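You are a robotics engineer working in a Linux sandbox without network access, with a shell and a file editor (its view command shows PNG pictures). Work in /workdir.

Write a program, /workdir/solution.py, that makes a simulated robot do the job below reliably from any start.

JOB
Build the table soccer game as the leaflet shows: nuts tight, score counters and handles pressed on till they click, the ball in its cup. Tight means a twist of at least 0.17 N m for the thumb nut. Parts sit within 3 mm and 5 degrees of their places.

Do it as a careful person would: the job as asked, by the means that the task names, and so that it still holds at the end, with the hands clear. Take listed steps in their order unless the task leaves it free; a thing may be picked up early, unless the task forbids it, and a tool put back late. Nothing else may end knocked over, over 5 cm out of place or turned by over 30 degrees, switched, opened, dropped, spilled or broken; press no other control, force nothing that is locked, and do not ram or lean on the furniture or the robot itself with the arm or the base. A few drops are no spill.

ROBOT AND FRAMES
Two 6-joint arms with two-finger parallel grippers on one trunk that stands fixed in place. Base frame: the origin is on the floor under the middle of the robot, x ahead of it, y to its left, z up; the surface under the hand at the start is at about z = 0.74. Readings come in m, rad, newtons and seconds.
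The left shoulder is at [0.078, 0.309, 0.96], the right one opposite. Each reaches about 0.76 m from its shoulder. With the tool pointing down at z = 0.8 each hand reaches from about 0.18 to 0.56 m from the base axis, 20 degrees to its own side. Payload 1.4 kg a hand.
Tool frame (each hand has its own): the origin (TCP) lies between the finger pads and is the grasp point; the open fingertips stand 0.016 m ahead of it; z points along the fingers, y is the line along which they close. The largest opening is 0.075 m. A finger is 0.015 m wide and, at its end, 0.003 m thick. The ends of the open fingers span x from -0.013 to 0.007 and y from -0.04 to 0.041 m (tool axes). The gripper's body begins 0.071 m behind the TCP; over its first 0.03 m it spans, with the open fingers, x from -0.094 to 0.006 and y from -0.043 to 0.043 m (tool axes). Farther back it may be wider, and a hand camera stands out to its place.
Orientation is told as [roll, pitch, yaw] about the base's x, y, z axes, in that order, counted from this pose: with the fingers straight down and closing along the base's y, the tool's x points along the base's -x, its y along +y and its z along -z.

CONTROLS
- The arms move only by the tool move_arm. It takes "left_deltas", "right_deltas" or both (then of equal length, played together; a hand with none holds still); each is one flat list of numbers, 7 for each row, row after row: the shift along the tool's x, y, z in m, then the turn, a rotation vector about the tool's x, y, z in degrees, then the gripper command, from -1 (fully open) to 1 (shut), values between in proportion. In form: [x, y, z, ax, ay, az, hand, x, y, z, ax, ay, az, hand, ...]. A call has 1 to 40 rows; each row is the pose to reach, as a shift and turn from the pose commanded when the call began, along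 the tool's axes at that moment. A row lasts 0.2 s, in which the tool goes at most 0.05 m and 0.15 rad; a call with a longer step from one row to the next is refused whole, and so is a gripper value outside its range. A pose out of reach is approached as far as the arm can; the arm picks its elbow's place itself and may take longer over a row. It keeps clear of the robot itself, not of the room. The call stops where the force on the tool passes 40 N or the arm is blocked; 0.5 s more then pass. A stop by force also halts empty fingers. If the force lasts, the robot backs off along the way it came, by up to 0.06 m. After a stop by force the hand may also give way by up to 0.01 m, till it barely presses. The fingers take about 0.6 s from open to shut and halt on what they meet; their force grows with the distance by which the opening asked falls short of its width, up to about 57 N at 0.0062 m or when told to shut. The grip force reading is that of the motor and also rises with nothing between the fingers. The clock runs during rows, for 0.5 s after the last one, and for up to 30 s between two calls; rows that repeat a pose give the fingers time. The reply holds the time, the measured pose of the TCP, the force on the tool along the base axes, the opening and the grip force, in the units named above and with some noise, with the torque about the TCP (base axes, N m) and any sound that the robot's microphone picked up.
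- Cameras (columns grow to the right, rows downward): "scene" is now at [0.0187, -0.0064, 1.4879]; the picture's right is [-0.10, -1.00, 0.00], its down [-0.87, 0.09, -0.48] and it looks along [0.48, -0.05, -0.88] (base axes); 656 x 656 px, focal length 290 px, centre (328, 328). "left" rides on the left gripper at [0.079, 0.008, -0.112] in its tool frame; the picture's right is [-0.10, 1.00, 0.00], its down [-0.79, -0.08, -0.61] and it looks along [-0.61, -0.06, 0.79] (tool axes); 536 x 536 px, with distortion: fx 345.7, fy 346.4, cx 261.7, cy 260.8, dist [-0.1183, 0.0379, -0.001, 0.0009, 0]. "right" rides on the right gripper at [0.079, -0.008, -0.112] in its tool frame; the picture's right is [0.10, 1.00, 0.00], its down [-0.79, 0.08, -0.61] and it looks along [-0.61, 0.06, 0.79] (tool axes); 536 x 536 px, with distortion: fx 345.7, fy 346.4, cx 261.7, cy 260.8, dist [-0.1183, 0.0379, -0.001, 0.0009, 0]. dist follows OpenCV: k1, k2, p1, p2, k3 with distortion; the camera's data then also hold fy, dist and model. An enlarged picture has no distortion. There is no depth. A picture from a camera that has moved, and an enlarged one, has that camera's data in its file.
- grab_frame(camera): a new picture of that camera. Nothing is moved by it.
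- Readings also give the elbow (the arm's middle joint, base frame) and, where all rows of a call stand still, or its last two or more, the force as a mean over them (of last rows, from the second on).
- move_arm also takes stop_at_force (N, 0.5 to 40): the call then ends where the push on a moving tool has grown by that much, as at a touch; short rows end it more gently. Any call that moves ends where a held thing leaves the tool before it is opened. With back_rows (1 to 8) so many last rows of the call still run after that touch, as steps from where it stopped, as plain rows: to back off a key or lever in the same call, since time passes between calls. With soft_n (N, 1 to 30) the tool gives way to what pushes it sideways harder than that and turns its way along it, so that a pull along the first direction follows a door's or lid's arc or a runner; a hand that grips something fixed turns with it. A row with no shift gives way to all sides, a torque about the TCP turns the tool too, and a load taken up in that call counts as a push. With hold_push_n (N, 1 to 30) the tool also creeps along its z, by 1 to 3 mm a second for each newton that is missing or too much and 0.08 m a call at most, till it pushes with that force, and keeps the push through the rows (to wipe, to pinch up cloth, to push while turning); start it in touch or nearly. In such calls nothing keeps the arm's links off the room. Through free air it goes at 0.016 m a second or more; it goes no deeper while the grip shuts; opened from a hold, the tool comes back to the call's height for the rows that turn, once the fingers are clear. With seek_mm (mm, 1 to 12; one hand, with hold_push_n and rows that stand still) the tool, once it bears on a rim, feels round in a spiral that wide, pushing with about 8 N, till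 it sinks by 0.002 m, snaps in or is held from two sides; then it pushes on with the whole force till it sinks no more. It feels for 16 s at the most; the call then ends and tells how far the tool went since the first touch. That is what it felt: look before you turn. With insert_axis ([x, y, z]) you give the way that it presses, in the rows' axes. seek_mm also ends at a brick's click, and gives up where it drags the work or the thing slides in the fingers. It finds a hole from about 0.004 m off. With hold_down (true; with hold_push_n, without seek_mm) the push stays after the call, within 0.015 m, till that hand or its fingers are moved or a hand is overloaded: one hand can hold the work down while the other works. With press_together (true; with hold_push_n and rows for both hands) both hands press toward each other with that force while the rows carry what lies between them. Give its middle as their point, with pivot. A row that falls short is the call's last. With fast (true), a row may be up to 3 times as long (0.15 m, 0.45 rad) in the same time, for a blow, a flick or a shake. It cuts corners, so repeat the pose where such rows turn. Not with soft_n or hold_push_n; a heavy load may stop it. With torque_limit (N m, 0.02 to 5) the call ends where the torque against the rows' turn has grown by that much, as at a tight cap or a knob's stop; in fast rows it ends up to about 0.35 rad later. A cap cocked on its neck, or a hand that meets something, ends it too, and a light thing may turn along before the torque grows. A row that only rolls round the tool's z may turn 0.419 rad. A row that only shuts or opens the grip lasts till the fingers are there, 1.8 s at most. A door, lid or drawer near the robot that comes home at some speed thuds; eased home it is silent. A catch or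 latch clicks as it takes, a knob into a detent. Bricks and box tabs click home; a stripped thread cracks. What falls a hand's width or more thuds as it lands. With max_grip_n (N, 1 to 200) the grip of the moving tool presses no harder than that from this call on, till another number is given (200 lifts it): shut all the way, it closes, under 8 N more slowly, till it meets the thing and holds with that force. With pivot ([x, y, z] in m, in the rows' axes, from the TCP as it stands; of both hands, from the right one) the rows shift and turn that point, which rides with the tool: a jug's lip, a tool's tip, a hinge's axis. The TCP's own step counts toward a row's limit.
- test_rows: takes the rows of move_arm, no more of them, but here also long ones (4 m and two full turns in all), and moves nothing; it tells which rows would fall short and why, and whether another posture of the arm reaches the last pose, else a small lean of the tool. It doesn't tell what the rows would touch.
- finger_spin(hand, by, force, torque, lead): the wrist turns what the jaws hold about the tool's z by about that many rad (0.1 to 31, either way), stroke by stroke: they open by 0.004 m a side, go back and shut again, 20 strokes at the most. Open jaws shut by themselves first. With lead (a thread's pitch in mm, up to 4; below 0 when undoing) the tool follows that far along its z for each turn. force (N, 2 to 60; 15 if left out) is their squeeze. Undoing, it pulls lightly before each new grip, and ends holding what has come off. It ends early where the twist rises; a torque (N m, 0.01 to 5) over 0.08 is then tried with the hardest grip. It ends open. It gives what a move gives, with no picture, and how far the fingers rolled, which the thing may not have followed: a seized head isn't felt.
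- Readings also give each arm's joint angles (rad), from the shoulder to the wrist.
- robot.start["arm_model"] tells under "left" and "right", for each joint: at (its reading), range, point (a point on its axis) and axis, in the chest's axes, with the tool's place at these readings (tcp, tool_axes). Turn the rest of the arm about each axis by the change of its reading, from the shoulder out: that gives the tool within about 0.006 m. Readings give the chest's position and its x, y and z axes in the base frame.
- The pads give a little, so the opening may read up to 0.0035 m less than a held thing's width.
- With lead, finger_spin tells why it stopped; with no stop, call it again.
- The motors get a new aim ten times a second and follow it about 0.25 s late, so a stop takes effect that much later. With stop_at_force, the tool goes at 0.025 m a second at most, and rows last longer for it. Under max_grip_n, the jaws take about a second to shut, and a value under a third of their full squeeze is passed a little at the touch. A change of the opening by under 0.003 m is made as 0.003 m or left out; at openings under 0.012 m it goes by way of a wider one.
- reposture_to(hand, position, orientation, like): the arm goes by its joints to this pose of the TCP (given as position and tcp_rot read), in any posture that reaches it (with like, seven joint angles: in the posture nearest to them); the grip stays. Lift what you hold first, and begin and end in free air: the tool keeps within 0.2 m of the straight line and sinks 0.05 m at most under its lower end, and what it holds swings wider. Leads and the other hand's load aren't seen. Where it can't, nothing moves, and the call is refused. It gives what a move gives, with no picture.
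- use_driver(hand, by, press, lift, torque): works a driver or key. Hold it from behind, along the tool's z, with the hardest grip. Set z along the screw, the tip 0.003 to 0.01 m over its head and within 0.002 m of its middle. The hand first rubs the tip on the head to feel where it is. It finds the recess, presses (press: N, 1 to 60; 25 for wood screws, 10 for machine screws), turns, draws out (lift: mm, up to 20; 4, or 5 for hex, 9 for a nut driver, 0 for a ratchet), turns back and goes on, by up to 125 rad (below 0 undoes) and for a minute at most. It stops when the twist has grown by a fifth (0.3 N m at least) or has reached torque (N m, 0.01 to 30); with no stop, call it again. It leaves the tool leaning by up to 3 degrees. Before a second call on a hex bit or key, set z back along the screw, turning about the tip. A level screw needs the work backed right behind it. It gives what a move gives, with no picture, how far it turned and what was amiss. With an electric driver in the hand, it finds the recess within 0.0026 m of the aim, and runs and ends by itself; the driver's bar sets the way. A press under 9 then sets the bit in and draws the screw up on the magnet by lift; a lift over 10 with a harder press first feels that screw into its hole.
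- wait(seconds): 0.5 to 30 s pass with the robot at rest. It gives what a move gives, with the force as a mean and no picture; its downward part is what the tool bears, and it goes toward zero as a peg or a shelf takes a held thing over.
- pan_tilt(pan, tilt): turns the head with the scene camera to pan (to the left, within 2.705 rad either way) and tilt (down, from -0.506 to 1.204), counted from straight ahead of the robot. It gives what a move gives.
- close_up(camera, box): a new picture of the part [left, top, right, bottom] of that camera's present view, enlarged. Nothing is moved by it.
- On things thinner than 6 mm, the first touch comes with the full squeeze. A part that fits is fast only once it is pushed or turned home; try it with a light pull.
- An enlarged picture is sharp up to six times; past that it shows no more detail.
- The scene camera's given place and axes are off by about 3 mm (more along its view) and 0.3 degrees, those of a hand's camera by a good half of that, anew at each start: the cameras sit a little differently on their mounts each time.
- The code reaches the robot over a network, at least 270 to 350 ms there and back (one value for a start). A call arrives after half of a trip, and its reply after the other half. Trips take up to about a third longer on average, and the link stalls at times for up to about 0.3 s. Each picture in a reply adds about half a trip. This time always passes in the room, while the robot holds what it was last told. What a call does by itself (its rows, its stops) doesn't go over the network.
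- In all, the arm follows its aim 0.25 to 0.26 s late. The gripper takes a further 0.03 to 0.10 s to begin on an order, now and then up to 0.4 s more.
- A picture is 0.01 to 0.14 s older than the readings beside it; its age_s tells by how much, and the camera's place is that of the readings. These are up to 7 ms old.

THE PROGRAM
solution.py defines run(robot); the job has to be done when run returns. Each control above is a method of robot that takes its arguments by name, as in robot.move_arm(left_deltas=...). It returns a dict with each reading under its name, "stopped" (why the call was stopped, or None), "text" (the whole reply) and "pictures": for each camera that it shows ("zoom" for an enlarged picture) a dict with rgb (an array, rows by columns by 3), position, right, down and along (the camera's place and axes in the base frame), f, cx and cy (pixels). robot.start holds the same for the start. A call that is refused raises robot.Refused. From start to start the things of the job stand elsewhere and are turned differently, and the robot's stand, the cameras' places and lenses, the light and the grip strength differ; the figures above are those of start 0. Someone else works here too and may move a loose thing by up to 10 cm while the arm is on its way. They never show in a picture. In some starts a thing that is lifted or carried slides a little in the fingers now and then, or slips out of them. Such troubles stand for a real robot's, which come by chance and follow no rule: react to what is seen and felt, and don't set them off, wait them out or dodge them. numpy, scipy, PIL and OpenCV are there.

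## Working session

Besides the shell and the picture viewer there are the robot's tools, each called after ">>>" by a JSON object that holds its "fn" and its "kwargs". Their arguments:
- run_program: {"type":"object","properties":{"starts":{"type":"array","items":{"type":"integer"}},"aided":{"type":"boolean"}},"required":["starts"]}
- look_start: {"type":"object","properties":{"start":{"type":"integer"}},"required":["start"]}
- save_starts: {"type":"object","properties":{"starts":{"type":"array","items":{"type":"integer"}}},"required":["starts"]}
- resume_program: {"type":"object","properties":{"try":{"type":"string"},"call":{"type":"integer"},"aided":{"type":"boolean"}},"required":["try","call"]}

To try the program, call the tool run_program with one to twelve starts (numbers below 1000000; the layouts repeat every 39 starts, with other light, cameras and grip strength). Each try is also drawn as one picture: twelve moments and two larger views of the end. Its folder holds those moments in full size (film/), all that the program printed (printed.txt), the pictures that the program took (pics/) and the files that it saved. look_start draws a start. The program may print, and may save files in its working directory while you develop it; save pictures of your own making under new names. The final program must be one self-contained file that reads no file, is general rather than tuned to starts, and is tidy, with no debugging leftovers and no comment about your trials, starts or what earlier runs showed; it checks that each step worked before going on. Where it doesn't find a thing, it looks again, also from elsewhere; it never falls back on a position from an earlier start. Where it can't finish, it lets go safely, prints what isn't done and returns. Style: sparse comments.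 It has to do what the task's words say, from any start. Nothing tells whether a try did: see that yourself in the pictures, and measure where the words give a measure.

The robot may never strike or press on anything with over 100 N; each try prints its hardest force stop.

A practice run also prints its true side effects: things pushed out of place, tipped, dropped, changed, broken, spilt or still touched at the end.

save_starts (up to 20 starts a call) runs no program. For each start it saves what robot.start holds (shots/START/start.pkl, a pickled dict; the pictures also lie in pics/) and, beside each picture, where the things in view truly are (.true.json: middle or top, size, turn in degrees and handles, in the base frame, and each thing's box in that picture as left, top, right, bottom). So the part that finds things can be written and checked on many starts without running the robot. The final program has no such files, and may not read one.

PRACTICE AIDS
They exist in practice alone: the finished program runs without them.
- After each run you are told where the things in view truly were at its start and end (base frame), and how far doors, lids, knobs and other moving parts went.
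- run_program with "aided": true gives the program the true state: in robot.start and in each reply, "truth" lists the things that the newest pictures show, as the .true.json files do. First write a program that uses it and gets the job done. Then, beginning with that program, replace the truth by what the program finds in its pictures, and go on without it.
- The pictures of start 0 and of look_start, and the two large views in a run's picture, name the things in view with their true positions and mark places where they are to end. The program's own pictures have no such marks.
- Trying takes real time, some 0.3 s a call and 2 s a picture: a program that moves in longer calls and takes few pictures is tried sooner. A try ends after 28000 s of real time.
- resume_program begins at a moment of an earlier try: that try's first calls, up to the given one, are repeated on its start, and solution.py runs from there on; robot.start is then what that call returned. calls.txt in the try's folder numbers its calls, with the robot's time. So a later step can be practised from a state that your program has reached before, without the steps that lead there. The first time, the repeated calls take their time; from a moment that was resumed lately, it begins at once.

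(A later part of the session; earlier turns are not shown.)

>>> {"fn": "run_program", "kwargs": {"starts": [131,132,133,134,135,136,137,138,139,140]}}

```text
start 131: the program ran to its end; ended at 1387 s after 632 calls; force stops 0; side effects: none; picture: runs/053_start131/film.png
truly, at the start (base frame, m): soccer game case middle [0.483, -0.131, 0.781], turned -90.0 degrees; red defense rod middle [0.475, 0.414, 0.776], turned -134.0 degrees; blue attack rod middle [0.498, 0.327, 0.776], turned -135.0 degrees; red attack rod middle [0.463, 0.457, 0.776], turned -135.0 degrees; blue defense rod middle [0.487, 0.371, 0.776], turned -134.0 degrees; goal middle [0.301, -0.282, 0.76], turned 104.0 degrees; side rail middle [0.401, 0.253, 0.746], turned -90.0 degrees; goal middle [0.414, -0.473, 0.76], turned 22.0 degrees; side rail middle [0.43, -0.391, 0.746], turned -87.0 degrees; small ball middle [0.279, -0.183, 0.751], turned -89.0 degrees; rod handle middle [0.285, 0.012, 0.75], turned -168.0 degrees; thumb nut middle [0.274, 0.137, 0.746], turned -29.0 degrees; rod handle middle [0.341, 0.043, 0.75], turned 12.0 degrees; thumb nut middle [0.548, 0.022, 0.746], turned 178.0 degrees; rod handle middle [0.401, 0.118, 0.75], turned 168.0 degrees; thumb nut middle [0.608, 0.117, 0.746], turned -54.0 degrees
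truly, at the end (base frame, m): soccer game case middle [0.371, -0.188, 0.781], turned -77.0 degrees; red defense rod middle [0.273, -0.196, 0.785], turned -167.0 degrees; blue attack rod middle [0.342, -0.209, 0.785], turned 12.0 degrees; red attack rod middle [0.408, -0.194, 0.785], turned 12.0 degrees; blue defense rod middle [0.473, -0.177, 0.785], turned -167.0 degrees; goal middle [0.222, -0.222, 0.774], turned 103.0 degrees; side rail middle [0.392, -0.275, 0.804], turned 103.0 degrees; goal middle [0.523, -0.155, 0.774], turned -77.0 degrees; side rail middle [0.353, -0.102, 0.804], turned -77.0 degrees; small ball middle [0.258, -0.459, 0.751], turned 77.0 degrees; rod handle middle [0.285, 0.012, 0.75], turned -168.0 degrees; thumb nut middle [0.274, 0.137, 0.746], turned -29.0 degrees; rod handle middle [0.341, 0.043, 0.75], turned 12.0 degrees; thumb nut middle [0.548, 0.022, 0.746], turned 178.0 degrees; rod handle middle [0.401, 0.118, 0.75], turned 168.0 degrees; thumb nut middle [0.608, 0.117, 0.746], turned -54.0 degrees
red attack rod: the red attack rod was dropped
red defense rod: the red defense rod was dropped
blue attack rod: the blue attack rod was dropped
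side rail: the side rail was dropped
side rail: the side rail was dropped
not done: []

start 132: the program ran to its end; ended at 3105 s after 1266 calls; force stops 0; side effects: none; picture: runs/053_start132/film.png
truly, at the start (base frame, m): soccer game case middle [0.51, -0.156, 0.781], turned 92.0 degrees; red defense rod middle [0.6, 0.41, 0.776], turned -85.0 degrees; blue attack rod middle [0.592, 0.321, 0.776], turned -95.0 degrees; red attack rod middle [0.604, 0.455, 0.776], turned -95.0 degrees; blue defense rod middle [0.596, 0.366, 0.776], turned -85.0 degrees; goal middle [0.504, -0.553, 0.76], turned 6.0 degrees; side rail middle [0.492, 0.219, 0.746], turned -96.0 degrees; goal middle [0.494, -0.496, 0.76], turned 10.0 degrees; side rail middle [0.469, -0.436, 0.746], turned -94.0 degrees; small ball middle [0.414, -0.352, 0.751], turned -108.0 degrees; rod handle middle [0.426, 0.116, 0.75], turned -160.0 degrees; thumb nut middle [0.297, 0.161, 0.746], turned 117.0 degrees; rod handle middle [0.341, -0.008, 0.75], turned -18.0 degrees; thumb nut middle [0.368, 0.333, 0.746], turned -65.0 degrees; rod handle middle [0.451, 0.022, 0.75], turned 156.0 degrees; thumb nut middle [0.307, 0.059, 0.746], turned -52.0 degrees
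truly, at the end (base frame, m): soccer game case middle [0.434, -0.12, 0.781], turned 108.0 degrees; red defense rod middle [0.416, 0.037, 0.771], turned 47.0 degrees; blue attack rod middle [0.499, -0.282, 0.767], turned 14.0 degrees; red attack rod middle [0.37, -0.119, 0.778], turned 68.0 degrees; blue defense rod middle [0.334, -0.138, 0.795], turned -130.0 degrees; goal middle [0.286, -0.168, 0.774], turned 109.0 degrees; side rail middle [0.507, -0.029, 0.807], turned 96.0 degrees; goal middle [0.579, -0.074, 0.774], turned -72.0 degrees; side rail middle [0.474, -0.265, 0.746], turned -77.0 degrees; small ball middle [0.414, -0.352, 0.751], turned -108.0 degrees; rod handle middle [0.428, 0.117, 0.75], turned -163.0 degrees; thumb nut middle [0.27, 0.205, 0.746], turned 116.0 degrees; rod handle middle [0.333, -0.359, 0.75], turned -90.0 degrees; thumb nut middle [0.368, 0.333, 0.746], turned -65.0 degrees; rod handle middle [0.455, 0.023, 0.75], turned 165.0 degrees; rod handle middle [0.355, 0.063, 0.75], turned -126.0 degrees
goal: the goal was dropped
goal: a goal was not found
goal: the goal was dropped
red defense rod: the red defense rod was dropped
red defense rod: a red defense rod was not found
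red defense rod: a red defense rod was not found
red attack rod: the red attack rod was dropped
red attack rod: the red attack rod was dropped
red attack rod: the red attack rod was dropped
red defense rod: a red defense rod was not found
red defense rod: a red defense rod was not found
red defense rod: it takes too long
GAVE UP Trouble('the red attack rod could not be fitted')
blue attack rod: it did not go in
blue attack rod: it did not go in
blue attack rod: a handle was not found
blue attack rod: it did not go in
blue attack rod: it takes too long
blue attack rod: it takes too long
GAVE UP Trouble('the blue attack rod could not be fitted')
side rail: the side rail was dropped
side rail: the side rail was dropped
side rail: the side rail was dropped
side rail: a side rail was not found
for T in poses if room.around(hand_at(75), T) > 0.006), poses[-1]))
    ~~~~~~~~~~~^^^^^^^^^^^^^^^^^^^^^^^^^^^^^^^^^^^^^^^^^^^^^^^^^^^^^^^^^^^^^^^^^^^^^^^^^^^^^^^^^
  File "solution.py", line 2735, in _dropping
    if _TAPE[0].t > CAP: raise Cap()
                         ^^^^^^^^^^^
<run_path>.Cap

start 133: the program ran to its end; ended at 1859 s after 814 calls; force stops 0; side effects: none; picture: runs/053_start133/film.png
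truly, at the start (base frame, m): soccer game case middle [0.531, -0.077, 0.781], turned -87.0 degrees; red defense rod middle [0.465, 0.519, 0.776], turned -139.0 degrees; blue attack rod middle [0.474, 0.429, 0.776], turned -139.0 degrees; red attack rod middle [0.461, 0.563, 0.776], turned -139.0 degrees; blue defense rod middle [0.47, 0.474, 0.776], turned -139.0 degrees; goal middle [0.306, -0.097, 0.76], turned -73.0 degrees; side rail middle [0.589, 0.352, 0.746], turned -91.0 degrees; goal middle [0.351, -0.257, 0.76], turned -8.0 degrees; side rail middle [0.59, -0.28, 0.746], turned -93.0 degrees; small ball middle [0.465, -0.387, 0.751], turned -31.0 degrees; rod handle middle [0.302, 0.105, 0.75], turned 176.0 degrees; thumb nut middle [0.349, 0.179, 0.746], turned -83.0 degrees; rod handle middle [0.404, 0.168, 0.75], turned -3.0 degrees; thumb nut middle [0.538, 0.231, 0.746], turned 44.0 degrees; rod handle middle [0.471, 0.206, 0.75], turned 174.0 degrees; thumb nut middle [0.364, 0.293, 0.746], turned 53.0 degrees
truly, at the end (base frame, m): soccer game case middle [0.419, -0.089, 0.781], turned -60.0 degrees; red defense rod middle [0.326, -0.127, 0.785], turned -150.0 degrees; blue attack rod middle [0.397, -0.118, 0.785], turned 30.0 degrees; red attack rod middle [0.447, -0.065, 0.785], turned -149.0 degrees; blue defense rod middle [0.514, -0.05, 0.785], turned -150.0 degrees; goal middle [0.553, -0.011, 0.774], turned -60.0 degrees; side rail middle [0.376, -0.011, 0.804], turned -59.0 degrees; goal middle [0.288, -0.167, 0.774], turned 121.0 degrees; side rail middle [0.466, -0.165, 0.804], turned -60.0 degrees; small ball middle [0.465, -0.387, 0.751], turned -31.0 degrees; rod handle middle [0.302, 0.105, 0.75], turned 176.0 degrees; thumb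 nut middle [0.349, 0.179, 0.746], turned -83.0 degrees; rod handle middle [0.404, 0.168, 0.75], turned -3.0 degrees; thumb nut middle [0.538, 0.231, 0.746], turned 44.0 degrees; rod handle middle [0.471, 0.206, 0.75], turned 174.0 degrees; thumb nut middle [0.364, 0.293, 0.746], turned 53.0 degrees
goal: the goal was dropped
goal: the goal was dropped
goal: the goal was dropped
goal: the goal was dropped
red defense rod: the red defense rod was dropped
red defense rod: the red defense rod was dropped
red defense rod: the red defense rod was dropped
blue defense rod: the blue defense rod was dropped
side rail: the side rail was dropped
not done: []

start 134: the program ran to its end; ended at 3115 s after 1158 calls; force stops 0; side effects: none; picture: runs/053_start134/film.png
truly, at the start (base frame, m): soccer game case middle [0.434, -0.197, 0.781], turned -91.0 degrees; red defense rod middle [0.5, 0.37, 0.776], turned -83.0 degrees; blue attack rod middle [0.507, 0.281, 0.776], turned -90.0 degrees; red attack rod middle [0.496, 0.415, 0.776], turned -90.0 degrees; blue defense rod middle [0.503, 0.325, 0.776], turned -83.0 degrees; goal middle [0.365, -0.35, 0.76], turned 127.0 degrees; side rail middle [0.429, 0.219, 0.746], turned -91.0 degrees; goal middle [0.296, -0.054, 0.76], turned 21.0 degrees; side rail middle [0.392, -0.427, 0.746], turned 90.0 degrees; small ball middle [0.241, -0.356, 0.751], turned -138.0 degrees; rod handle middle [0.263, 0.023, 0.75], turned 170.0 degrees; thumb nut middle [0.619, 0.162, 0.746], turned -78.0 degrees; rod handle middle [0.332, 0.037, 0.75], turned 22.0 degrees; thumb nut middle [0.34, 0.176, 0.746], turned 39.0 degrees; rod handle middle [0.389, 0.039, 0.75], turned -159.0 degrees; thumb nut middle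 [0.435, -0.031, 0.746], turned -25.0 degrees
truly, at the end (base frame, m): soccer game case middle [0.359, -0.194, 0.781], turned -84.0 degrees; red defense rod middle [0.26, -0.19, 0.785], turned -174.0 degrees; blue attack rod middle [0.508, 0.285, 0.776], turned -85.0 degrees; red attack rod middle [0.393, -0.175, 0.785], turned -173.0 degrees; blue defense rod middle [0.516, 0.273, 0.789], turned -124.0 degrees; goal middle [0.343, -0.508, 0.755], turned -138.0 degrees; side rail middle [0.485, -0.065, 0.782], turned -173.0 degrees; goal middle [0.207, -0.212, 0.774], turned 97.0 degrees; side rail middle [0.371, -0.282, 0.804], turned 96.0 degrees; small ball middle [0.241, -0.356, 0.751], turned -138.0 degrees; thumb nut middle [0.619, 0.162, 0.746], turned -78.0 degrees; rod handle middle [0.332, 0.037, 0.75], turned 22.0 degrees; thumb nut middle [0.34, 0.176, 0.746], turned 39.0 degrees; rod handle middle [0.389, 0.039, 0.75], turned -159.0 degrees; thumb nut middle [0.435, -0.031, 0.746], turned -25.0 degrees; rod handle middle [0.465, 0.061, 0.75], turned 16.0 degrees
goal: the goal was dropped
goal: a goal was not found
goal: a goal was not found
GAVE UP Trouble('the goal could not be fitted')
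red attack rod: the goal was dropped
blue defense rod: the blue defense rod was dropped
blue defense rod: a blue defense rod was not found
blue defense rod: the blue defense rod was dropped
blue attack rod: a blue defense rod was not found
blue attack rod: a blue attack rod was not found
blue attack rod: a blue attack rod was not found
GAVE UP Trouble('the blue defense rod could not be fitted')
side rail: the side rail was dropped
side rail: the side rail was dropped
side rail: the side rail was dropped
side rail: the side rail was dropped
for T in poses if room.around(hand_at(75), T) > 0.006), poses[-1]))
    ~~~~~~~~~~~^^^^^^^^^^^^^^^^^^^^^^^^^^^^^^^^^^^^^^^^^^^^^^^^^^^^^^^^^^^^^^^^^^^^^^^^^^^^^^^^^
  File "solution.py", line 2735, in _dropping
    if _TAPE[0].t > CAP: raise Cap()
                         ^^^^^^^^^^^
<run_path>.Cap

start 135: the program ran to its end; ended at 2863 s after 1232 calls; force stops 0; side effects: none; picture: runs/053_start135/film.png
truly, at the start (base frame, m): soccer game case middle [0.509, -0.195, 0.781], turned -90.0 degrees; red defense rod middle [0.559, 0.397, 0.776], turned -76.0 degrees; blue attack rod middle [0.544, 0.308, 0.776], turned -86.0 degrees; red attack rod middle [0.567, 0.441, 0.776], turned -86.0 degrees; blue defense rod middle [0.551, 0.352, 0.776], turned -76.0 degrees; goal middle [0.298, -0.226, 0.76], turned 98.0 degrees; side rail middle [0.438, 0.236, 0.746], turned -91.0 degrees; goal middle [0.411, -0.373, 0.76], turned -108.0 degrees; side rail middle [0.622, -0.523, 0.746], turned -106.0 degrees; small ball middle [0.618, -0.353, 0.751], turned 74.0 degrees; rod handle middle [0.323, 0.055, 0.75], turned -166.0 degrees; thumb nut middle [0.632, 0.076, 0.746], turned -123.0 degrees; rod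 handle middle [0.397, 0.042, 0.75], turned 11.0 degrees; thumb nut middle [0.554, 0.089, 0.746], turned 95.0 degrees; rod handle middle [0.463, -0.051, 0.75], turned 158.0 degrees; thumb nut middle [0.397, -0.056, 0.746], turned -173.0 degrees
truly, at the end (base frame, m): soccer game case middle [0.42, -0.088, 0.781], turned -70.0 degrees; red defense rod middle [0.321, -0.105, 0.785], turned 20.0 degrees; blue attack rod middle [0.394, -0.109, 0.785], turned -161.0 degrees; red attack rod middle [0.409, 0.041, 0.776], turned 67.0 degrees; blue defense rod middle [0.52, -0.065, 0.785], turned 20.0 degrees; goal middle [0.567, -0.035, 0.774], turned -70.0 degrees; side rail middle [0.452, -0.171, 0.804], turned 110.0 degrees; goal middle [0.268, -0.244, 0.76], turned 107.0 degrees; side rail middle [0.392, -0.004, 0.806], turned -70.0 degrees; small ball middle [0.618, -0.353, 0.751], turned 74.0 degrees; thumb nut middle [0.632, 0.076, 0.746], turned -123.0 degrees; rod handle middle [0.374, -0.334, 0.75], turned -150.0 degrees; thumb nut middle [0.554, 0.089, 0.746], turned 95.0 degrees; rod handle middle [0.314, -0.453, 0.75], turned -16.0 degrees; thumb nut middle [0.315, -0.362, 0.746], turned 7.0 degrees; rod handle middle [0.433, 0.189, 0.751], turned 83.0 degrees
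goal: the goal was dropped
goal: the goal was dropped
goal: the goal was dropped
red attack rod: the red attack rod was dropped
red attack rod: the red attack rod was dropped
red attack rod: a red attack rod was not found
red defense rod: the red defense rod was dropped
red attack rod: a red attack rod was not found
red attack rod: a red attack rod was not found
red attack rod: a move was cut short
GAVE UP Trouble('the red attack rod could not be fitted')
blue defense rod: the blue defense rod was dropped
side rail: the side rail was dropped
side rail: a move was cut short
side rail: a move was cut short
side rail: a move was cut short
side rail: a move was cut short
side rail: a move was cut short
side rail: a move was cut short
side rail: the side rail was dropped
not done: ['red attack rod']

start 136: the program ran to its end; ended at 2084 s after 878 calls; force stops 1, the hardest at 40 N; side effects: none; picture: runs/053_start136/film.png
truly, at the start (base frame, m): soccer game case middle [0.402, -0.153, 0.781], turned -90.0 degrees; red defense rod middle [0.343, 0.445, 0.776], turned -84.0 degrees; blue attack rod middle [0.344, 0.355, 0.776], turned -93.0 degrees; red attack rod middle [0.343, 0.49, 0.776], turned -93.0 degrees; blue defense rod middle [0.343, 0.4, 0.776], turned -84.0 degrees; goal middle [0.292, -0.465, 0.76], turned -33.0 degrees; side rail middle [0.361, 0.224, 0.746], turned -61.0 degrees; goal middle [0.224, -0.302, 0.76], turned -31.0 degrees; side rail middle [0.339, -0.397, 0.746], turned 90.0 degrees; small ball middle [0.192, -0.207, 0.751], turned 27.0 degrees; rod handle middle [0.202, 0.096, 0.75], turned -179.0 degrees; thumb nut middle [0.31, 0.009, 0.746], turned -93.0 degrees; rod handle middle [0.239, 0.043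, 0.75], turned -1.0 degrees; thumb nut middle [0.252, 0.107, 0.746], turned -33.0 degrees; rod handle middle [0.457, 0.019, 0.75], turned 171.0 degrees; thumb nut middle [0.479, 0.095, 0.746], turned -141.0 degrees
truly, at the end (base frame, m): soccer game case middle [0.375, -0.099, 0.781], turned -57.0 degrees; red defense rod middle [0.284, -0.139, 0.785], turned 33.0 degrees; blue attack rod middle [0.355, -0.128, 0.785], turned -148.0 degrees; red attack rod middle [0.395, -0.066, 0.785], turned 33.0 degrees; blue defense rod middle [0.469, -0.056, 0.785], turned 33.0 degrees; goal middle [0.506, -0.016, 0.774], turned -58.0 degrees; side rail middle [0.329, -0.023, 0.804], turned -57.0 degrees; goal middle [0.247, -0.182, 0.774], turned 124.0 degrees; side rail middle [0.425, -0.173, 0.804], turned 123.0 degrees; small ball middle [0.237, -0.314, 0.751], turned 27.0 degrees; rod handle middle [0.202, 0.096, 0.75], turned -179.0 degrees; thumb nut middle [0.31, 0.009, 0.746], turned -93.0 degrees; rod handle middle [0.239, 0.043, 0.75], turned -1.0 degrees; thumb nut middle [0.252, 0.107, 0.746], turned -33.0 degrees; rod handle middle [0.31, 0.11, 0.75], turned -1.0 degrees; thumb nut middle [0.479, 0.095, 0.746], turned -141.0 degrees
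goal: the goal was dropped
goal: the goal was dropped
goal: the goal was dropped
red attack rod: the red attack rod was dropped
red attack rod: the red attack rod was dropped
red attack rod: a red attack rod was not found
red defense rod: the red defense rod was dropped
blue defense rod: the blue defense rod was dropped
not done: []

start 137: the program ran to its end; ended at 1498 s after 682 calls; force stops 0; side effects: none; picture: runs/053_start137/film.png
truly, at the start (base frame, m): soccer game case middle [0.426, -0.172, 0.781], turned -91.0 degrees; red defense rod middle [0.458, 0.445, 0.776], turned -93.0 degrees; blue attack rod middle [0.47, 0.355, 0.776], turned -98.0 degrees; red attack rod middle [0.452, 0.489, 0.776], turned -98.0 degrees; blue defense rod middle [0.464, 0.4, 0.776], turned -93.0 degrees; goal middle [0.356, -0.443, 0.76], turned 146.0 degrees; side rail middle [0.422, 0.236, 0.746], turned -78.0 degrees; goal middle [0.275, -0.319, 0.76], turned 163.0 degrees; side rail middle [0.468, -0.37, 0.746], turned -90.0 degrees; small ball middle [0.246, -0.388, 0.751], turned 34.0 degrees; rod handle middle [0.286, 0.08, 0.75], turned 161.0 degrees; thumb nut middle [0.664, 0.143, 0.746], turned -146.0 degrees; rod handle middle [0.296, -0.021, 0.75], turned -7.0 degrees; thumb nut middle [0.618, 0.009, 0.746], turned 172.0 degrees; rod handle middle [0.386, 0.068, 0.75], turned 172.0 degrees; thumb nut middle [0.661, 0.196, 0.746], turned 70.0 degrees
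truly, at the end (base frame, m): soccer game case middle [0.379, -0.195, 0.781], turned -64.0 degrees; red defense rod middle [0.287, -0.228, 0.785], turned -154.0 degrees; blue attack rod middle [0.356, -0.207, 0.796], turned 135.0 degrees; red attack rod middle [0.398, -0.158, 0.785], turned 25.0 degrees; blue defense rod middle [0.397, -0.189, 0.791], turned -34.0 degrees; goal middle [0.519, -0.128, 0.774], turned -65.0 degrees; side rail middle [0.422, 0.236, 0.746], turned -78.0 degrees; goal middle [0.241, -0.26, 0.774], turned 115.0 degrees; side rail middle [0.468, -0.37, 0.746], turned -90.0 degrees; small ball middle [0.246, -0.388, 0.751], turned 34.0 degrees; rod handle middle [0.286, 0.08, 0.75], turned 161.0 degrees; thumb nut middle [0.664, 0.143, 0.746], turned -146.0 degrees; rod handle middle [0.296, -0.021, 0.75], turned -7.0 degrees; thumb nut middle [0.618, 0.009, 0.746], turned 172.0 degrees; rod handle middle [0.385, 0.067, 0.75], turned 173.0 degrees; thumb nut middle [0.661, 0.196, 0.746], turned 70.0 degrees
goal: the goal was dropped
goal: the goal was dropped
goal: the goal was dropped
red attack rod: the red attack rod was dropped
blue defense rod: the blue defense rod was dropped
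blue defense rod: the blue defense rod was dropped
blue defense rod: a blue defense rod was not found
blue attack rod: the blue attack rod was dropped
blue attack rod: it did not go in
blue attack rod: there is no room for the blue attack rod
blue defense rod: there is no room for the blue attack rod
blue defense rod: there is no room for the blue attack rod
blue defense rod: there is no room for the blue attack rod
blue attack rod: there is no room for the blue attack rod
blue attack rod: there is no room for the blue attack rod
blue attack rod: there is no room for the blue attack rod
blue defense rod: there is no room for the blue attack rod
blue defense rod: there is no room for the blue attack rod
blue defense rod: there is no room for the blue attack rod
blue attack rod: there is no room for the blue attack rod
blue attack rod: there is no room for the blue attack rod
blue attack rod: there is no room for the blue attack rod
GAVE UP Trouble('the blue defense rod could not be fitted')
side rail: there is no room for the blue attack rod
side rail: there is no room for the blue attack rod
side rail: there is no room for the blue attack rod
side rail: there is no room for the blue attack rod
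side rail: there is no room for the blue attack rod
side rail: there is no room for the blue attack rod
side rail: there is no room for the blue attack rod
side rail: there is no room for the blue attack rod
side rail: there is no room for the blue attack rod
side rail: there is no room for the blue attack rod
side rail: there is no room for the blue attack rod
side rail: there is no room for the blue attack rod
side rail: there is no room for the blue attack rod
side rail: there is no room for the blue attack rod
side rail: there is no room for the blue attack rod
side rail: there is no room for the blue attack rod
side rail: there is no room for the blue attack rod
side rail: there is no room for the blue attack rod
GAVE UP Trouble('the side rail could not be fitted')
not done: ['blue attack rod', 'blue defense rod', 'side rail', 'side rail']

start 138: the program ran to its end; ended at 2499 s after 1110 calls; force stops 0; side effects: kicker ball on the floor; picture: runs/053_start138/film.png
truly, at the start (base frame, m): soccer game case middle [0.428, -0.169, 0.781], turned -85.0 degrees; red defense rod middle [0.505, 0.41, 0.776], turned -43.0 degrees; blue attack rod middle [0.491, 0.321, 0.776], turned -53.0 degrees; red attack rod middle [0.511, 0.455, 0.776], turned -53.0 degrees; blue defense rod middle [0.498, 0.366, 0.776], turned -43.0 degrees; goal middle [0.475, -0.466, 0.76], turned -74.0 degrees; side rail middle [0.42, 0.25, 0.746], turned -90.0 degrees; goal middle [0.538, -0.335, 0.76], turned 29.0 degrees; side rail middle [0.475, -0.396, 0.746], turned -90.0 degrees; small ball middle [0.417, -0.023, 0.751], turned 138.0 degrees; rod handle middle [0.269, 0.098, 0.75], turned 166.0 degrees; thumb nut middle [0.699, 0.182, 0.746],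 turned -76.0 degrees; rod handle middle [0.325, 0.106, 0.75], turned -12.0 degrees; thumb nut middle [0.592, 0.146, 0.746], turned 35.0 degrees; rod handle middle [0.407, 0.101, 0.75], turned -169.0 degrees; thumb nut middle [0.59, -0.014, 0.746], turned 142.0 degrees
truly, at the end (base frame, m): soccer game case middle [0.444, -0.089, 0.781], turned -77.0 degrees; red defense rod middle [0.349, -0.107, 0.785], turned -167.0 degrees; blue attack rod middle [0.491, 0.321, 0.776], turned 81.0 degrees; red attack rod middle [0.476, -0.071, 0.785], turned -168.0 degrees; blue defense rod middle [0.498, 0.366, 0.776], turned -98.0 degrees; goal middle [0.475, -0.466, 0.76], turned -74.0 degrees; side rail middle [0.424, -0.001, 0.804], turned -77.0 degrees; goal middle [0.538, -0.335, 0.76], turned 29.0 degrees; side rail middle [0.464, -0.177, 0.804], turned -77.0 degrees; rod handle middle [0.269, 0.098, 0.75], turned 166.0 degrees; thumb nut middle [0.699, 0.182, 0.746], turned -76.0 degrees; rod handle middle [0.316, 0.03, 0.793], turned 48.0 degrees; thumb nut middle [0.592, 0.146, 0.746], turned 35.0 degrees; rod handle middle [0.396, 0.2, 0.75], turned -166.0 degrees; thumb nut middle [0.296, -0.366, 0.746], turned 81.0 degrees; rod handle middle [0.313, 0.173, 0.75], turned 28.0 degrees
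side rail: the side rail was dropped
thumb nut: the thumb nut was dropped
red score counter: the red score counter was dropped
red score counter: the red score counter was dropped
red score counter: the red score counter was dropped
handle of the red defense rod: the handle was dropped
ball: the ball was dropped
ball: a ball was not found
ball: a ball was not found
ball: the handle was dropped
ball: a ball was not found
ball: a ball was not found
ball: a ball was not found
ball: a ball was not found
ball: a ball was not found
GAVE UP Trouble('the ball could not be fitted')
not done: ['ball']

start 139: the program ran to its end; ended at 2417 s after 1094 calls; force stops 0; side effects: none; picture: runs/053_start139/film.png
truly, at the start (base frame, m): soccer game case middle [0.409, -0.195, 0.781], turned -90.0 degrees; red defense rod middle [0.355, 0.391, 0.776], turned -86.0 degrees; blue attack rod middle [0.351, 0.301, 0.776], turned -94.0 degrees; red attack rod middle [0.357, 0.435, 0.776], turned -94.0 degrees; blue defense rod middle [0.353, 0.346, 0.776], turned -86.0 degrees; goal middle [0.26, -0.367, 0.76], turned 3.0 degrees; side rail middle [0.35, 0.215, 0.746], turned -101.0 degrees; goal middle [0.511, -0.358, 0.76], turned 161.0 degrees; side rail middle [0.345, -0.437, 0.746], turned -84.0 degrees; rod handle middle [0.234, 0.009, 0.75], turned 156.0 degrees; thumb nut middle [0.381, -0.01, 0.746], turned 125.0 degrees; rod handle middle [0.306, 0.05, 0.75], turned -2.0 degrees; thumb nut middle [0.572, 0.163, 0.746], turned 107.0 degrees; rod handle middle [0.323, -0.045, 0.75], turned -168.0 degrees; thumb nut middle [0.196, -0.095, 0.746], turned 50.0 degrees; rod handle middle [0.442, 0.061, 0.75], turned -16.0 degrees
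truly, at the end (base frame, m): soccer game case middle [0.473, -0.034, 0.781], turned -80.0 degrees; red defense rod middle [0.378, -0.047, 0.785], turned -170.0 degrees; blue attack rod middle [0.351, 0.301, 0.776], turned -92.0 degrees; red attack rod middle [0.507, -0.016, 0.785], turned -170.0 degrees; blue defense rod middle [0.353, 0.345, 0.776], turned 88.0 degrees; goal middle [0.363, -0.522, 0.76], turned 0.0 degrees; side rail middle [0.49, -0.122, 0.804], turned -79.0 degrees; goal middle [0.263, -0.308, 0.76], turned 85.0 degrees; side rail middle [0.46, 0.053, 0.804], turned -80.0 degrees; small ball middle [0.326, -0.131, 0.788], turned -144.0 degrees; rod handle middle [0.234, 0.009, 0.75], turned 156.0 degrees; thumb nut middle [0.255, -0.212, 0.746], turned -40.0 degrees; rod handle middle [0.38, -0.235, 0.751], turned -121.0 degrees; thumb nut middle [0.329, 0.03, 0.822], turned -89.0 degrees; rod handle middle [0.351, 0.091, 0.793], turned 81.0 degrees; thumb nut middle [0.196, -0.095, 0.746], turned 50.0 degrees
red defense rod: the side rail was dropped
red defense rod: the red score counter was dropped
red defense rod: the red score counter was dropped
thumb nut: the thumb nut was dropped
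red score counter: it cannot be brought to its place
red score counter: it cannot be brought to its place
red score counter: it cannot be brought to its place
red score counter: it cannot be brought to its place
red score counter: it cannot be brought to its place
red score counter: the goal was dropped
red score counter: it cannot be brought to its place
red score counter: it cannot be brought to its place
red score counter: it cannot be brought to its place
GAVE UP Trouble('the red score counter could not be fitted')
handle of the red defense rod: the handle was dropped
handle of the red defense rod: the blue score counter was dropped
ball: the handle was dropped
ball: the ball was dropped
not done: ['red score counter']

start 140: the program ran to its end; ended at 2217 s after 1002 calls; force stops 0; side effects: none; picture: runs/053_start140/film.png
truly, at the start (base frame, m): soccer game case middle [0.432, -0.18, 0.781], turned -92.0 degrees; red defense rod middle [0.47, 0.378, 0.776], turned -38.0 degrees; blue attack rod middle [0.451, 0.29, 0.776], turned -46.0 degrees; red attack rod middle [0.48, 0.422, 0.776], turned -46.0 degrees; blue defense rod middle [0.46, 0.334, 0.776], turned -38.0 degrees; goal middle [0.363, -0.349, 0.76], turned -175.0 degrees; side rail middle [0.387, 0.213, 0.746], turned -87.0 degrees; goal middle [0.316, -0.515, 0.76], turned -170.0 degrees; side rail middle [0.539, -0.431, 0.746], turned -83.0 degrees; small ball middle [0.292, -0.334, 0.751], turned -24.0 degrees; rod handle middle [0.383, 0.115, 0.75], turned -170.0 degrees; thumb nut middle [0.297, 0.001, 0.746], turned -171.0 degrees; rod handle middle [0.352, -0.02, 0.75], turned -5.0 degrees; thumb nut middle [0.626, 0.153, 0.746], turned -48.0 degrees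; rod handle middle [0.412, 0.031, 0.75], turned 167.0 degrees; thumb nut middle [0.528, 0.142, 0.746], turned -48.0 degrees
truly, at the end (base frame, m): soccer game case middle [0.474, -0.018, 0.781], turned -77.0 degrees; red defense rod middle [0.379, -0.03, 0.785], turned -167.0 degrees; blue attack rod middle [0.451, 0.29, 0.776], turned 78.0 degrees; red attack rod middle [0.508, -0.001, 0.785], turned -167.0 degrees; blue defense rod middle [0.46, 0.334, 0.776], turned -102.0 degrees; goal middle [0.354, -0.352, 0.76], turned -173.0 degrees; side rail middle [0.456, 0.068, 0.804], turned -77.0 degrees; goal middle [0.315, -0.521, 0.76], turned -177.0 degrees; side rail middle [0.496, -0.105, 0.804], turned -77.0 degrees; small ball middle [0.331, -0.122, 0.788], turned -70.0 degrees; rod handle middle [0.315, 0.126, 0.751], turned 24.0 degrees; thumb nut middle [0.271, -0.238, 0.746], turned -161.0 degrees; rod handle middle [0.326, 0.208, 0.75], turned -50.0 degrees; thumb nut middle [0.626, 0.153, 0.746], turned -48.0 degrees; rod handle middle [0.418, -0.395, 0.751], turned -107.0 degrees; thumb nut middle [0.327, 0.038, 0.822], turned 137.0 degrees
red attack rod: the blue score counter was dropped
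red attack rod: the handle was dropped
side rail: the side rail was dropped
side rail: the side rail was dropped
side rail: the side rail was dropped
thumb nut: the thumb nut was dropped
red score counter: the red score counter was dropped
red score counter: a red score counter was not found
red score counter: the red score counter was dropped
handle of the red defense rod: the handle was dropped
ball: the ball was dropped
not done: []
```

```bash
cd /workdir; for s in 131 132 133 134 135 136 137 138 139 140; do echo "== $s"; grep -aE "TEST DROP|TROUBLE|DONE|GAVE UP" runs/053_start$s/log.txt | cut -c1-130 | uniq -c -f 3 | head -44; done | cut -c1-150 | head -330
```

```text
== 131
      2 [86 194s] DONE goal
      1 [176 401s] TEST DROP red attack rod 6 of 46 [528.86 373.99 877.95]
      1 [178 403s] TROUBLE the red attack rod was dropped
      1 [302 703s] DONE red attack rod
      1 [313 732s] TEST DROP red defense rod 6 of 36 [518.8  323.44 870.32]
      1 [315 735s] TROUBLE the red defense rod was dropped
      1 [363 830s] DONE red defense rod
      1 [414 942s] DONE blue defense rod
      1 [452 1027s] TEST DROP blue attack rod 5 of 50 [ 326.68 -192.88  890.47]
      1 [454 1030s] TROUBLE the blue attack rod was dropped
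      1 [495 1110s] DONE blue attack rod
      1 [505 1137s] TEST DROP side rail 4 of 22 [ 425.32 -364.04  850.54]
      1 [507 1139s] TROUBLE the side rail was dropped
      1 [528 1181s] TEST DROP side rail 7 of 25 [436.23 142.92 856.71]
      1 [530 1183s] TROUBLE the side rail was dropped
      2 [575 1270s] DONE side rail
== 132
      1 [78 187s] TEST DROP goal 6 of 27 [ 502.29 -389.24  838.48]
      1 [82 192s] TROUBLE the goal was dropped
      1 [138 355s] TROUBLE a goal was not found
      1 [207 524s] DONE goal
      1 [277 690s] TROUBLE the goal was dropped
      1 [316 769s] DONE goal
      1 [327 801s] TEST DROP red defense rod 23 of 35 [ 375.64 -139.84  886.23]
      1 [329 804s] TROUBLE the red defense rod was dropped
      2 [375 929s] TROUBLE a red defense rod was not found
      1 [466 1203s] TEST DROP red attack rod 4 of 50 [ 302.17 -177.21  888.29]
      1 [469 1207s] TROUBLE the red attack rod was dropped
      1 [491 1265s] TEST DROP red attack rod 32 of 50 [ 328.95 -168.7   888.52]
      1 [493 1268s] TROUBLE the red attack rod was dropped
      1 [523 1336s] TEST DROP red attack rod 4 of 25 [ 319.78 -169.03  893.5 ]
      1 [525 1338s] TROUBLE the red attack rod was dropped
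      2 [625 1600s] TROUBLE a red defense rod was not found
      1 [674 1786s] TROUBLE it takes too long
      1 [674 1786s] GAVE UP the red attack rod could not be fitted 
      2 [751 1948s] TROUBLE it did not go in
      1 [969 2428s] TROUBLE a handle was not found
      1 [1016 2534s] DONE blue defense rod
      1 [1131 2785s] TROUBLE it did not go in
      2 [1141 2806s] TROUBLE it takes too long
      1 [1143 2808s] GAVE UP the blue attack rod could not be fitted 
      1 [1157 2839s] TEST DROP side rail 11 of 19 [ 466.51 -207.98  889.82]
      1 [1159 2841s] TROUBLE the side rail was dropped
      1 [1190 2915s] TEST DROP side rail 14 of 20 [430.84 194.7  809.16]
      1 [1192 2917s] TROUBLE the side rail was dropped
      1 [1218 2976s] TEST DROP side rail 15 of 27 [ 501.72 -103.17  898.2 ]
      1 [1220 2978s] TROUBLE the side rail was dropped
      1 [1263 3088s] TROUBLE a side rail was not found
== 133
      1 [89 196s] DONE goal
      1 [99 222s] TEST DROP goal 10 of 50 [ 315.2  -149.64  865.96]
      1 [103 226s] TROUBLE the goal was dropped
      1 [140 314s] TEST DROP goal 8 of 20 [ 341.91 -224.62  851.55]
      2 [145 319s] TROUBLE the goal was dropped
      1 [270 588s] TEST DROP goal 22 of 43 [437.31 -74.59 881.03]
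      1 [275 594s] TROUBLE the goal was dropped
      1 [353 775s] DONE goal
      1 [393 872s] DONE red attack rod
      1 [403 903s] TEST DROP red defense rod 22 of 34 [426.38 -42.89 892.58]
      1 [405 905s] TROUBLE the red defense rod was dropped
      1 [440 994s] TEST DROP red defense rod 5 of 18 [422.33 -69.93 873.53]
      1 [442 997s] TROUBLE the red defense rod was dropped
      1 [467 1052s] TEST DROP red defense rod 10 of 19 [371.12 -99.49 873.26]
      1 [469 1055s] TROUBLE the red defense rod was dropped
      1 [551 1263s] DONE red defense rod
      1 [611 1404s] TEST DROP blue defense rod 9 of 18 [508.8  -42.82 893.63]
      1 [614 1407s] TROUBLE the blue defense rod was dropped
      1 [669 1551s] DONE blue defense rod
      1 [717 1656s] DONE blue attack rod
      1 [744 1708s] DONE side rail
      1 [755 1737s] TEST DROP side rail 14 of 27 [482.26  67.74 867.48]
      1 [757 1740s] TROUBLE the side rail was dropped
      1 [807 1845s] DONE side rail
== 134
      1 [199 495s] DONE goal
      1 [242 596s] TEST DROP goal 17 of 43 [ 445.48 -286.22  873.03]
      1 [246 601s] TROUBLE the goal was dropped
      2 [461 1180s] TROUBLE a goal was not found
      1 [573 1482s] GAVE UP the goal could not be fitted 
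      1 [588 1544s] TEST DROP goal 13 of 21 [ 327.37 -472.29  804.85]
      1 [592 1549s] TROUBLE the goal was dropped
      1 [628 1618s] DONE red attack rod
      1 [651 1667s] DONE red defense rod
      1 [661 1694s] TEST DROP blue defense rod 4 of 32 [507.9  315.87 874.65]
      1 [663 1696s] TROUBLE the blue defense rod was dropped
      1 [719 1877s] TROUBLE a blue defense rod was not found
      1 [785 2066s] TEST DROP blue defense rod 8 of 31 [558.51 219.01 876.18]
      1 [788 2069s] TROUBLE the blue defense rod was dropped
      1 [839 2226s] TROUBLE a blue defense rod was not found
      2 [889 2406s] TROUBLE a blue attack rod was not found
      1 [995 2761s] GAVE UP the blue defense rod could not be fitted 
      1 [1030 2863s] TEST DROP side rail 18 of 25 [353.53 -92.63 889.95]
      1 [1032 2865s] TROUBLE the side rail was dropped
      1 [1065 2938s] TEST DROP side rail 4 of 24 [ 507.11 -371.49  824.94]
      1 [1067 2940s] TROUBLE the side rail was dropped
      1 [1087 2979s] TEST DROP side rail 5 of 24 [ 503.47 -341.2   830.53]
      1 [1089 2981s] TROUBLE the side rail was dropped
      1 [1115 3034s] TEST DROP side rail 6 of 18 [ 459.69 -334.47  858.81]
      1 [1117 3036s] TROUBLE the side rail was dropped
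      1 [1158 3114s] DONE side rail
== 135
      1 [74 174s] TEST DROP goal 6 of 15 [ 348.64 -199.96  871.06]
      1 [78 179s] TROUBLE the goal was dropped
      1 [116 262s] DONE goal
      1 [128 293s] TEST DROP goal 11 of 18 [ 325.04 -375.2   816.36]
      1 [133 299s] TROUBLE the goal was dropped
      1 [202 459s] TEST DROP goal 32 of 42 [ 364.49 -374.82  824.83]
      1 [207 466s] TROUBLE the goal was dropped
      1 [244 542s] DONE goal
      1 [337 765s] TEST DROP red attack rod 8 of 32 [616.1  289.17 877.11]
      1 [339 767s] TROUBLE the red attack rod was dropped
      1 [369 840s] TEST DROP red attack rod 19 of 32 [ 423.78 -101.57  874.07]
      1 [371 842s] TROUBLE the red attack rod was dropped
      1 [425 994s] TROUBLE a red attack rod was not found
      1 [439 1049s] TEST DROP red defense rod 9 of 33 [580.16 207.66 871.4 ]
      1 [441 1051s] TROUBLE the red defense rod was dropped
      1 [485 1141s] DONE red defense rod
      2 [550 1314s] TROUBLE a red attack rod was not found
      1 [621 1546s] TROUBLE a move was cut short
      1 [621 1546s] GAVE UP the red attack rod could not be fitted 
      1 [720 1753s] TEST DROP blue defense rod 18 of 29 [440.25 -79.77 891.14]
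      1 [722 1756s] TROUBLE the blue defense rod was dropped
      1 [798 1936s] DONE blue defense rod
      1 [850 2049s] DONE blue attack rod
      1 [861 2081s] TEST DROP side rail 7 of 23 [465.14 159.57 857.97]
      1 [863 2083s] TROUBLE the side rail was dropped
      6 [906 2184s] TROUBLE a move was cut short
      1 [1007 2327s] DONE side rail
      1 [1189 2784s] TEST DROP side rail 6 of 20 [ 514.71 -498.16  813.33]
      1 [1191 2786s] TROUBLE the side rail was dropped
      1 [1225 2850s] DONE side rail
== 136
      1 [99 235s] TEST DROP goal 5 of 36 [ 380.88 -416.28  811.52]
      1 [103 240s] TROUBLE the goal was dropped
      1 [124 286s] TEST DROP goal 6 of 31 [ 373.66 -378.87  818.28]
      1 [127 290s] TROUBLE the goal was dropped
      1 [147 336s] TEST DROP goal 7 of 14 [ 310.69 -315.34  839.11]
      1 [151 340s] TROUBLE the goal was dropped
      2 [301 672s] DONE goal
      1 [395 888s] TEST DROP red attack rod 9 of 34 [492.25 360.08 887.47]
      1 [398 891s] TROUBLE the red attack rod was dropped
      1 [452 1035s] TEST DROP red attack rod 11 of 34 [530.56 262.81 906.72]
      1 [454 1038s] TROUBLE the red attack rod was dropped
      1 [501 1202s] TROUBLE a red attack rod was not found
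      1 [514 1243s] TEST DROP red defense rod 7 of 35 [451.85 358.93 878.16]
      1 [517 1246s] TROUBLE the red defense rod was dropped
      1 [560 1335s] DONE red defense rod
      1 [670 1622s] DONE red attack rod
      1 [697 1694s] TEST DROP blue defense rod 20 of 31 [395.73 -70.54 895.08]
      1 [700 1697s] TROUBLE the blue defense rod was dropped
      1 [750 1813s] DONE blue defense rod
      1 [820 1968s] DONE blue attack rod
      2 [844 2017s] DONE side rail
== 137
      1 [115 267s] DONE goal
      1 [157 358s] TEST DROP goal 5 of 37 [ 426.99 -450.16  803.85]
      1 [161 362s] TROUBLE the goal was dropped
      1 [182 408s] TEST DROP goal 9 of 37 [ 455.75 -409.65  815.73]
      1 [186 412s] TROUBLE the goal was dropped
      1 [206 457s] TEST DROP goal 5 of 32 [ 464.17 -402.55  806.18]
      1 [210 462s] TROUBLE the goal was dropped
      1 [279 593s] DONE goal
      1 [290 623s] TEST DROP red attack rod 6 of 46 [509.05 420.01 877.83]
      1 [293 626s] TROUBLE the red attack rod was dropped
      1 [342 727s] DONE red attack rod
      1 [369 785s] DONE red defense rod
      1 [379 814s] TEST DROP blue defense rod 7 of 35 [521.13 296.81 872.6 ]
      1 [381 816s] TROUBLE the blue defense rod was dropped
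      1 [442 959s] TEST DROP blue defense rod 23 of 50 [ 405.05 -181.    898.81]
      1 [445 962s] TROUBLE the blue defense rod was dropped
      1 [488 1096s] TROUBLE a blue defense rod was not found
      1 [502 1157s] TEST DROP blue attack rod 18 of 32 [432.84 -79.78 897.76]
      1 [504 1159s] TROUBLE the blue attack rod was dropped
      1 [604 1393s] TROUBLE it did not go in
     13 [606 1395s] TROUBLE there is no room for the blue attack rod
      1 [630 1426s] GAVE UP the blue defense rod could not be fitted 
     18 [634 1431s] TROUBLE there is no room for the blue attack rod
      1 [668 1474s] GAVE UP the side rail could not be fitted 
== 138
      1 [117 252s] DONE red attack rod
      1 [145 312s] DONE red defense rod
      1 [156 342s] TEST DROP side rail 6 of 16 [ 481.1  -290.5   873.22]
      1 [158 345s] TROUBLE the side rail was dropped
      2 [206 439s] DONE side rail
      1 [246 533s] TEST DROP thumb nut 24 of 46 [323.03  -9.69 843.5 ]
      1 [249 537s] TROUBLE the thumb nut was dropped
      1 [284 606s] DONE thumb nut
      1 [296 638s] TEST DROP red score counter 5 of 18 [458.28 214.26 791.77]
      1 [298 640s] TROUBLE the red score counter was dropped
      1 [318 684s] TEST DROP red score counter 9 of 19 [412.59 219.39 791.74]
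      1 [320 687s] TROUBLE the red score counter was dropped
      1 [343 736s] TEST DROP red score counter 6 of 47 [490.67 121.63 801.72]
      1 [345 739s] TROUBLE the red score counter was dropped
      1 [430 921s] DONE red score counter
      1 [501 1105s] TEST DROP handle 8 of 23 [400.39  -6.7  865.91]
      1 [503 1107s] TROUBLE the handle was dropped
      1 [564 1249s] DONE handle of the red defense rod
      1 [657 1482s] TEST DROP ball 32 of 60 [385.22  11.89 855.83]
      1 [660 1486s] TROUBLE the ball was dropped
      2 [709 1590s] TROUBLE a ball was not found
      1 [771 1739s] TEST DROP handle 4 of 50 [404.84  81.58 852.1 ]
      1 [773 1742s] TROUBLE the handle was dropped
      5 [873 1967s] TROUBLE a ball was not found
      1 [1101 2477s] GAVE UP the ball could not be fitted 
== 139
      1 [120 265s] DONE red attack rod
      1 [130 293s] TEST DROP side rail 7 of 14 [ 384.97 -466.29  828.02]
      1 [132 296s] TROUBLE the side rail was dropped
      1 [197 441s] TEST DROP red score counter 7 of 31 [ 536.96 -138.47  862.57]
      1 [199 443s] TROUBLE the red score counter was dropped
      1 [264 589s] TEST DROP red score counter 13 of 30 [ 519.65 -316.57  856.57]
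      1 [266 591s] TROUBLE the red score counter was dropped
      1 [367 803s] DONE red defense rod
      2 [392 854s] DONE side rail
      1 [442 954s] TEST DROP thumb nut 5 of 46 [366.84 -17.23 844.42]
      1 [444 957s] TROUBLE the thumb nut was dropped
      1 [482 1036s] DONE thumb nut
      5 [487 1054s] TROUBLE it cannot be brought to its place
      1 [652 1400s] TROUBLE the goal was dropped
      3 [666 1426s] TROUBLE it cannot be brought to its place
      1 [748 1605s] GAVE UP the red score counter could not be fitted 
      1 [766 1652s] TEST DROP handle 13 of 21 [ 279.64 -154.95  806.31]
      1 [768 1654s] TROUBLE the handle was dropped
      1 [830 1806s] TEST DROP blue score counter 8 of 33 [523.07 -44.45 856.84]
      1 [832 1809s] TROUBLE the blue score counter was dropped
      1 [927 2033s] DONE handle of the red defense rod
      1 [939 2065s] TEST DROP handle 6 of 45 [348.37 -18.71 860.85]
      1 [941 2067s] TROUBLE the handle was dropped
      1 [1042 2308s] TEST DROP ball 4 of 42 [268.6  104.59 812.71]
      1 [1045 2313s] TROUBLE the ball was dropped
      1 [1087 2401s] DONE ball
== 140
      1 [79 199s] TEST DROP blue score counter 25 of 31 [ 264.52 -464.61  787.55]
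      1 [81 202s] TROUBLE the blue score counter was dropped
      1 [130 301s] TEST DROP handle 28 of 43 [ 367.75 -448.56  797.07]
      1 [132 303s] TROUBLE the handle was dropped
      1 [174 385s] DONE red attack rod
      1 [200 438s] DONE red defense rod
      1 [211 468s] TEST DROP side rail 10 of 19 [ 457.56 -264.54  888.14]
      1 [213 470s] TROUBLE the side rail was dropped
      1 [245 542s] TEST DROP side rail 5 of 15 [ 461.32 -276.64  886.59]
      1 [247 544s] TROUBLE the side rail was dropped
      1 [279 614s] TEST DROP side rail 4 of 15 [ 470.9  -299.42  872.33]
      1 [281 616s] TROUBLE the side rail was dropped
      2 [331 709s] DONE side rail
      1 [395 842s] TEST DROP thumb nut 4 of 13 [332.74 -53.99 840.08]
      1 [398 845s] TROUBLE the thumb nut was dropped
      1 [439 926s] DONE thumb nut
      1 [451 956s] TEST DROP red score counter 10 of 20 [439.42 175.92 797.33]
      1 [453 958s] TROUBLE the red score counter was dropped
      1 [557 1189s] TROUBLE a red score counter was not found
      1 [570 1227s] TEST DROP red score counter 5 of 49 [503.92  72.92 820.63]
      1 [572 1230s] TROUBLE the red score counter was dropped
      1 [739 1594s] DONE red score counter
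      1 [752 1645s] TEST DROP handle 32 of 50 [409.49  94.41 850.24]
      1 [754 1648s] TROUBLE the handle was dropped
      1 [873 1936s] DONE handle of the red defense rod
      1 [951 2120s] TEST DROP ball 5 of 43 [250.99  59.33 833.12]
      1 [954 2123s] TROUBLE the ball was dropped
      1 [995 2201s] DONE ball
```

```bash
cd /workdir; cat dev/lf.sh; dev/lf.sh 053_start134 242 470 | grep -vE "hover|at grasp" | cut -c1-170 | head -120
```

```text
#!/bin/bash
# lf.sh RUN from to [pattern to drop]: compact log
awk -F'[][ ]' -v a=$2 -v b=$3 '$2>=a && $2<=b' /workdir/runs/$1/log.txt | grep -v "${4:-  fit \|hover\|at grasp\|CHECKP\|laid}" | sed 's/array//g; s/  */ /g; s/\(\.[0-9]\)[0-9]*/\1/g; s/\[ /[/g' | cut -c1-${5:-150}
[242 596s] heard thud
[242 596s] TEST DROP goal 17 of 43 [445.4 -286.2 873.0]
[246 601s] TROUBLE the goal was dropped
[254 613s] offer goal [463.4 -317.1 760. ] 126 0.3 0.3 False
[254 613s] found goal [463.4 -317.1 760. ] 126 0.3
[256 622s] route goal 1 hops 2.4 right 12 checks [519.1 -156.4] tilts 7.0 7.0
[264 635s] offer goal [464.1 -314.7 760. ] -53 0.4 0.3 False
[264 635s] found goal [464.1 -314.7 760. ] -53 0.4
[264 635s] route goal 1 hops 2.4 right 8 checks [519.1 -156.4] tilts 7.0 7.0
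[266 646s] face goal 1.0 None
[274 662s] offer goal [455.0 -319.0 777.3] -40 0.2 0.2 False
[274 662s] offer goal [464.7 -317.0 760. ] 127 0.3 0.1 False
[284 690s] offer goal [455.0 -319.0 777.3] -40 0.2 0.2 False
[288 704s] offer goal [463.5 -316.8 760. ] -54 0.4 0.1 False
[291 712s] offer goal [462.4 -313.3 762.1 ] -117 0.1 0.1 False
[291 712s] offer goal [465.5 -317.1 760. ] 128 0.3 0.1 False
[302 742s] offer goal [462.4 -313.3 762.1 ] -117 0.1 0.1 False
[306 759s] offer goal [465.5 -317.1 760. ] 128 0.3 0.0 False
[323 796s] offer goal [465.5 -317.1 760. ] 128 0.3 0.0 False
[323 796s] offer goal [462.4 -313.3 762.1 ] -117 0.1 0.0 False
[323 796s] offer goal [465.5 -317.1 760. ] 128 0.3 0.0 False
[328 833s] found goal [463.9 -315.9 760. ] 128 0.3
[328 833s] route goal 1 hops 2.4 right 12 checks [519.1 -156.4] tilts 7.0 7.0
[336 847s] offer goal [457.9 -317.5 771.3] -89 0.1 0.0 False
[346 871s] offer goal [463.0 -318.5 760. ] 127 0.1 0.0 False
[346 871s] offer goal [463.2 -319.8 760. ] 129 0.1 0.0 False
[346 871s] offer goal [458.0 -317.5 771.2] -86 0.1 0.0 False
[346 871s] offer goal [457.9 -317.6 771.4] -90 0.1 0.0 False
[358 899s] offer goal [463.0 -318.5 760. ] 127 0.1 0.0 False
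[358 899s] offer goal [463.2 -319.8 760. ] 129 0.1 0.0 False
[358 899s] offer goal [458.0 -317.5 771.2] -86 0.1 0.0 False
[358 899s] offer goal [457.9 -317.6 771.4] -90 0.1 0.0 False
[375 949s] offer goal [463.0 -318.5 760. ] 127 0.1 0.0 False
[375 949s] offer goal [463.2 -319.8 760. ] 129 0.1 0.0 False
[375 949s] offer goal [458.0 -317.5 771.2] -86 0.1 0.0 False
[375 949s] offer goal [457.9 -317.6 771.4] -90 0.1 0.0 False
[375 949s] offer goal [463.0 -318.5 760. ] 127 0.1 0.0 False
[380 985s] found goal [464.2 -316.4 760.1] 127 0.1
[380 985s] tow goal right [461.6 -319.5 796.3] 15.0 [-68.4 -14.5 0. ]
[395 1025s] towed [0.0 10.4 -0.4 -1.7 0.1 0.2]
[404 1038s] offer goal [389.9 -329.6 760. ] 126 0.3 0.1 False
[404 1038s] offer goal [389.8 -329.5 760. ] 126 0.2 0.1 False
[404 1038s] offer goal [385.8 -326.5 755. ] -54 0.1 0.1 False
[412 1058s] offer goal [389.9 -329.6 760. ] 126 0.3 0.1 False
[416 1069s] found goal [390.2 -328.3 760. ] 125 0.3
[461 1180s] TROUBLE a goal was not found
[464 1213s] route goal 1 hops 2.2 right 4 checks [517.3 -155.3] tilts 0.0 0.0
[466 1218s] face goal 1.0 None
```

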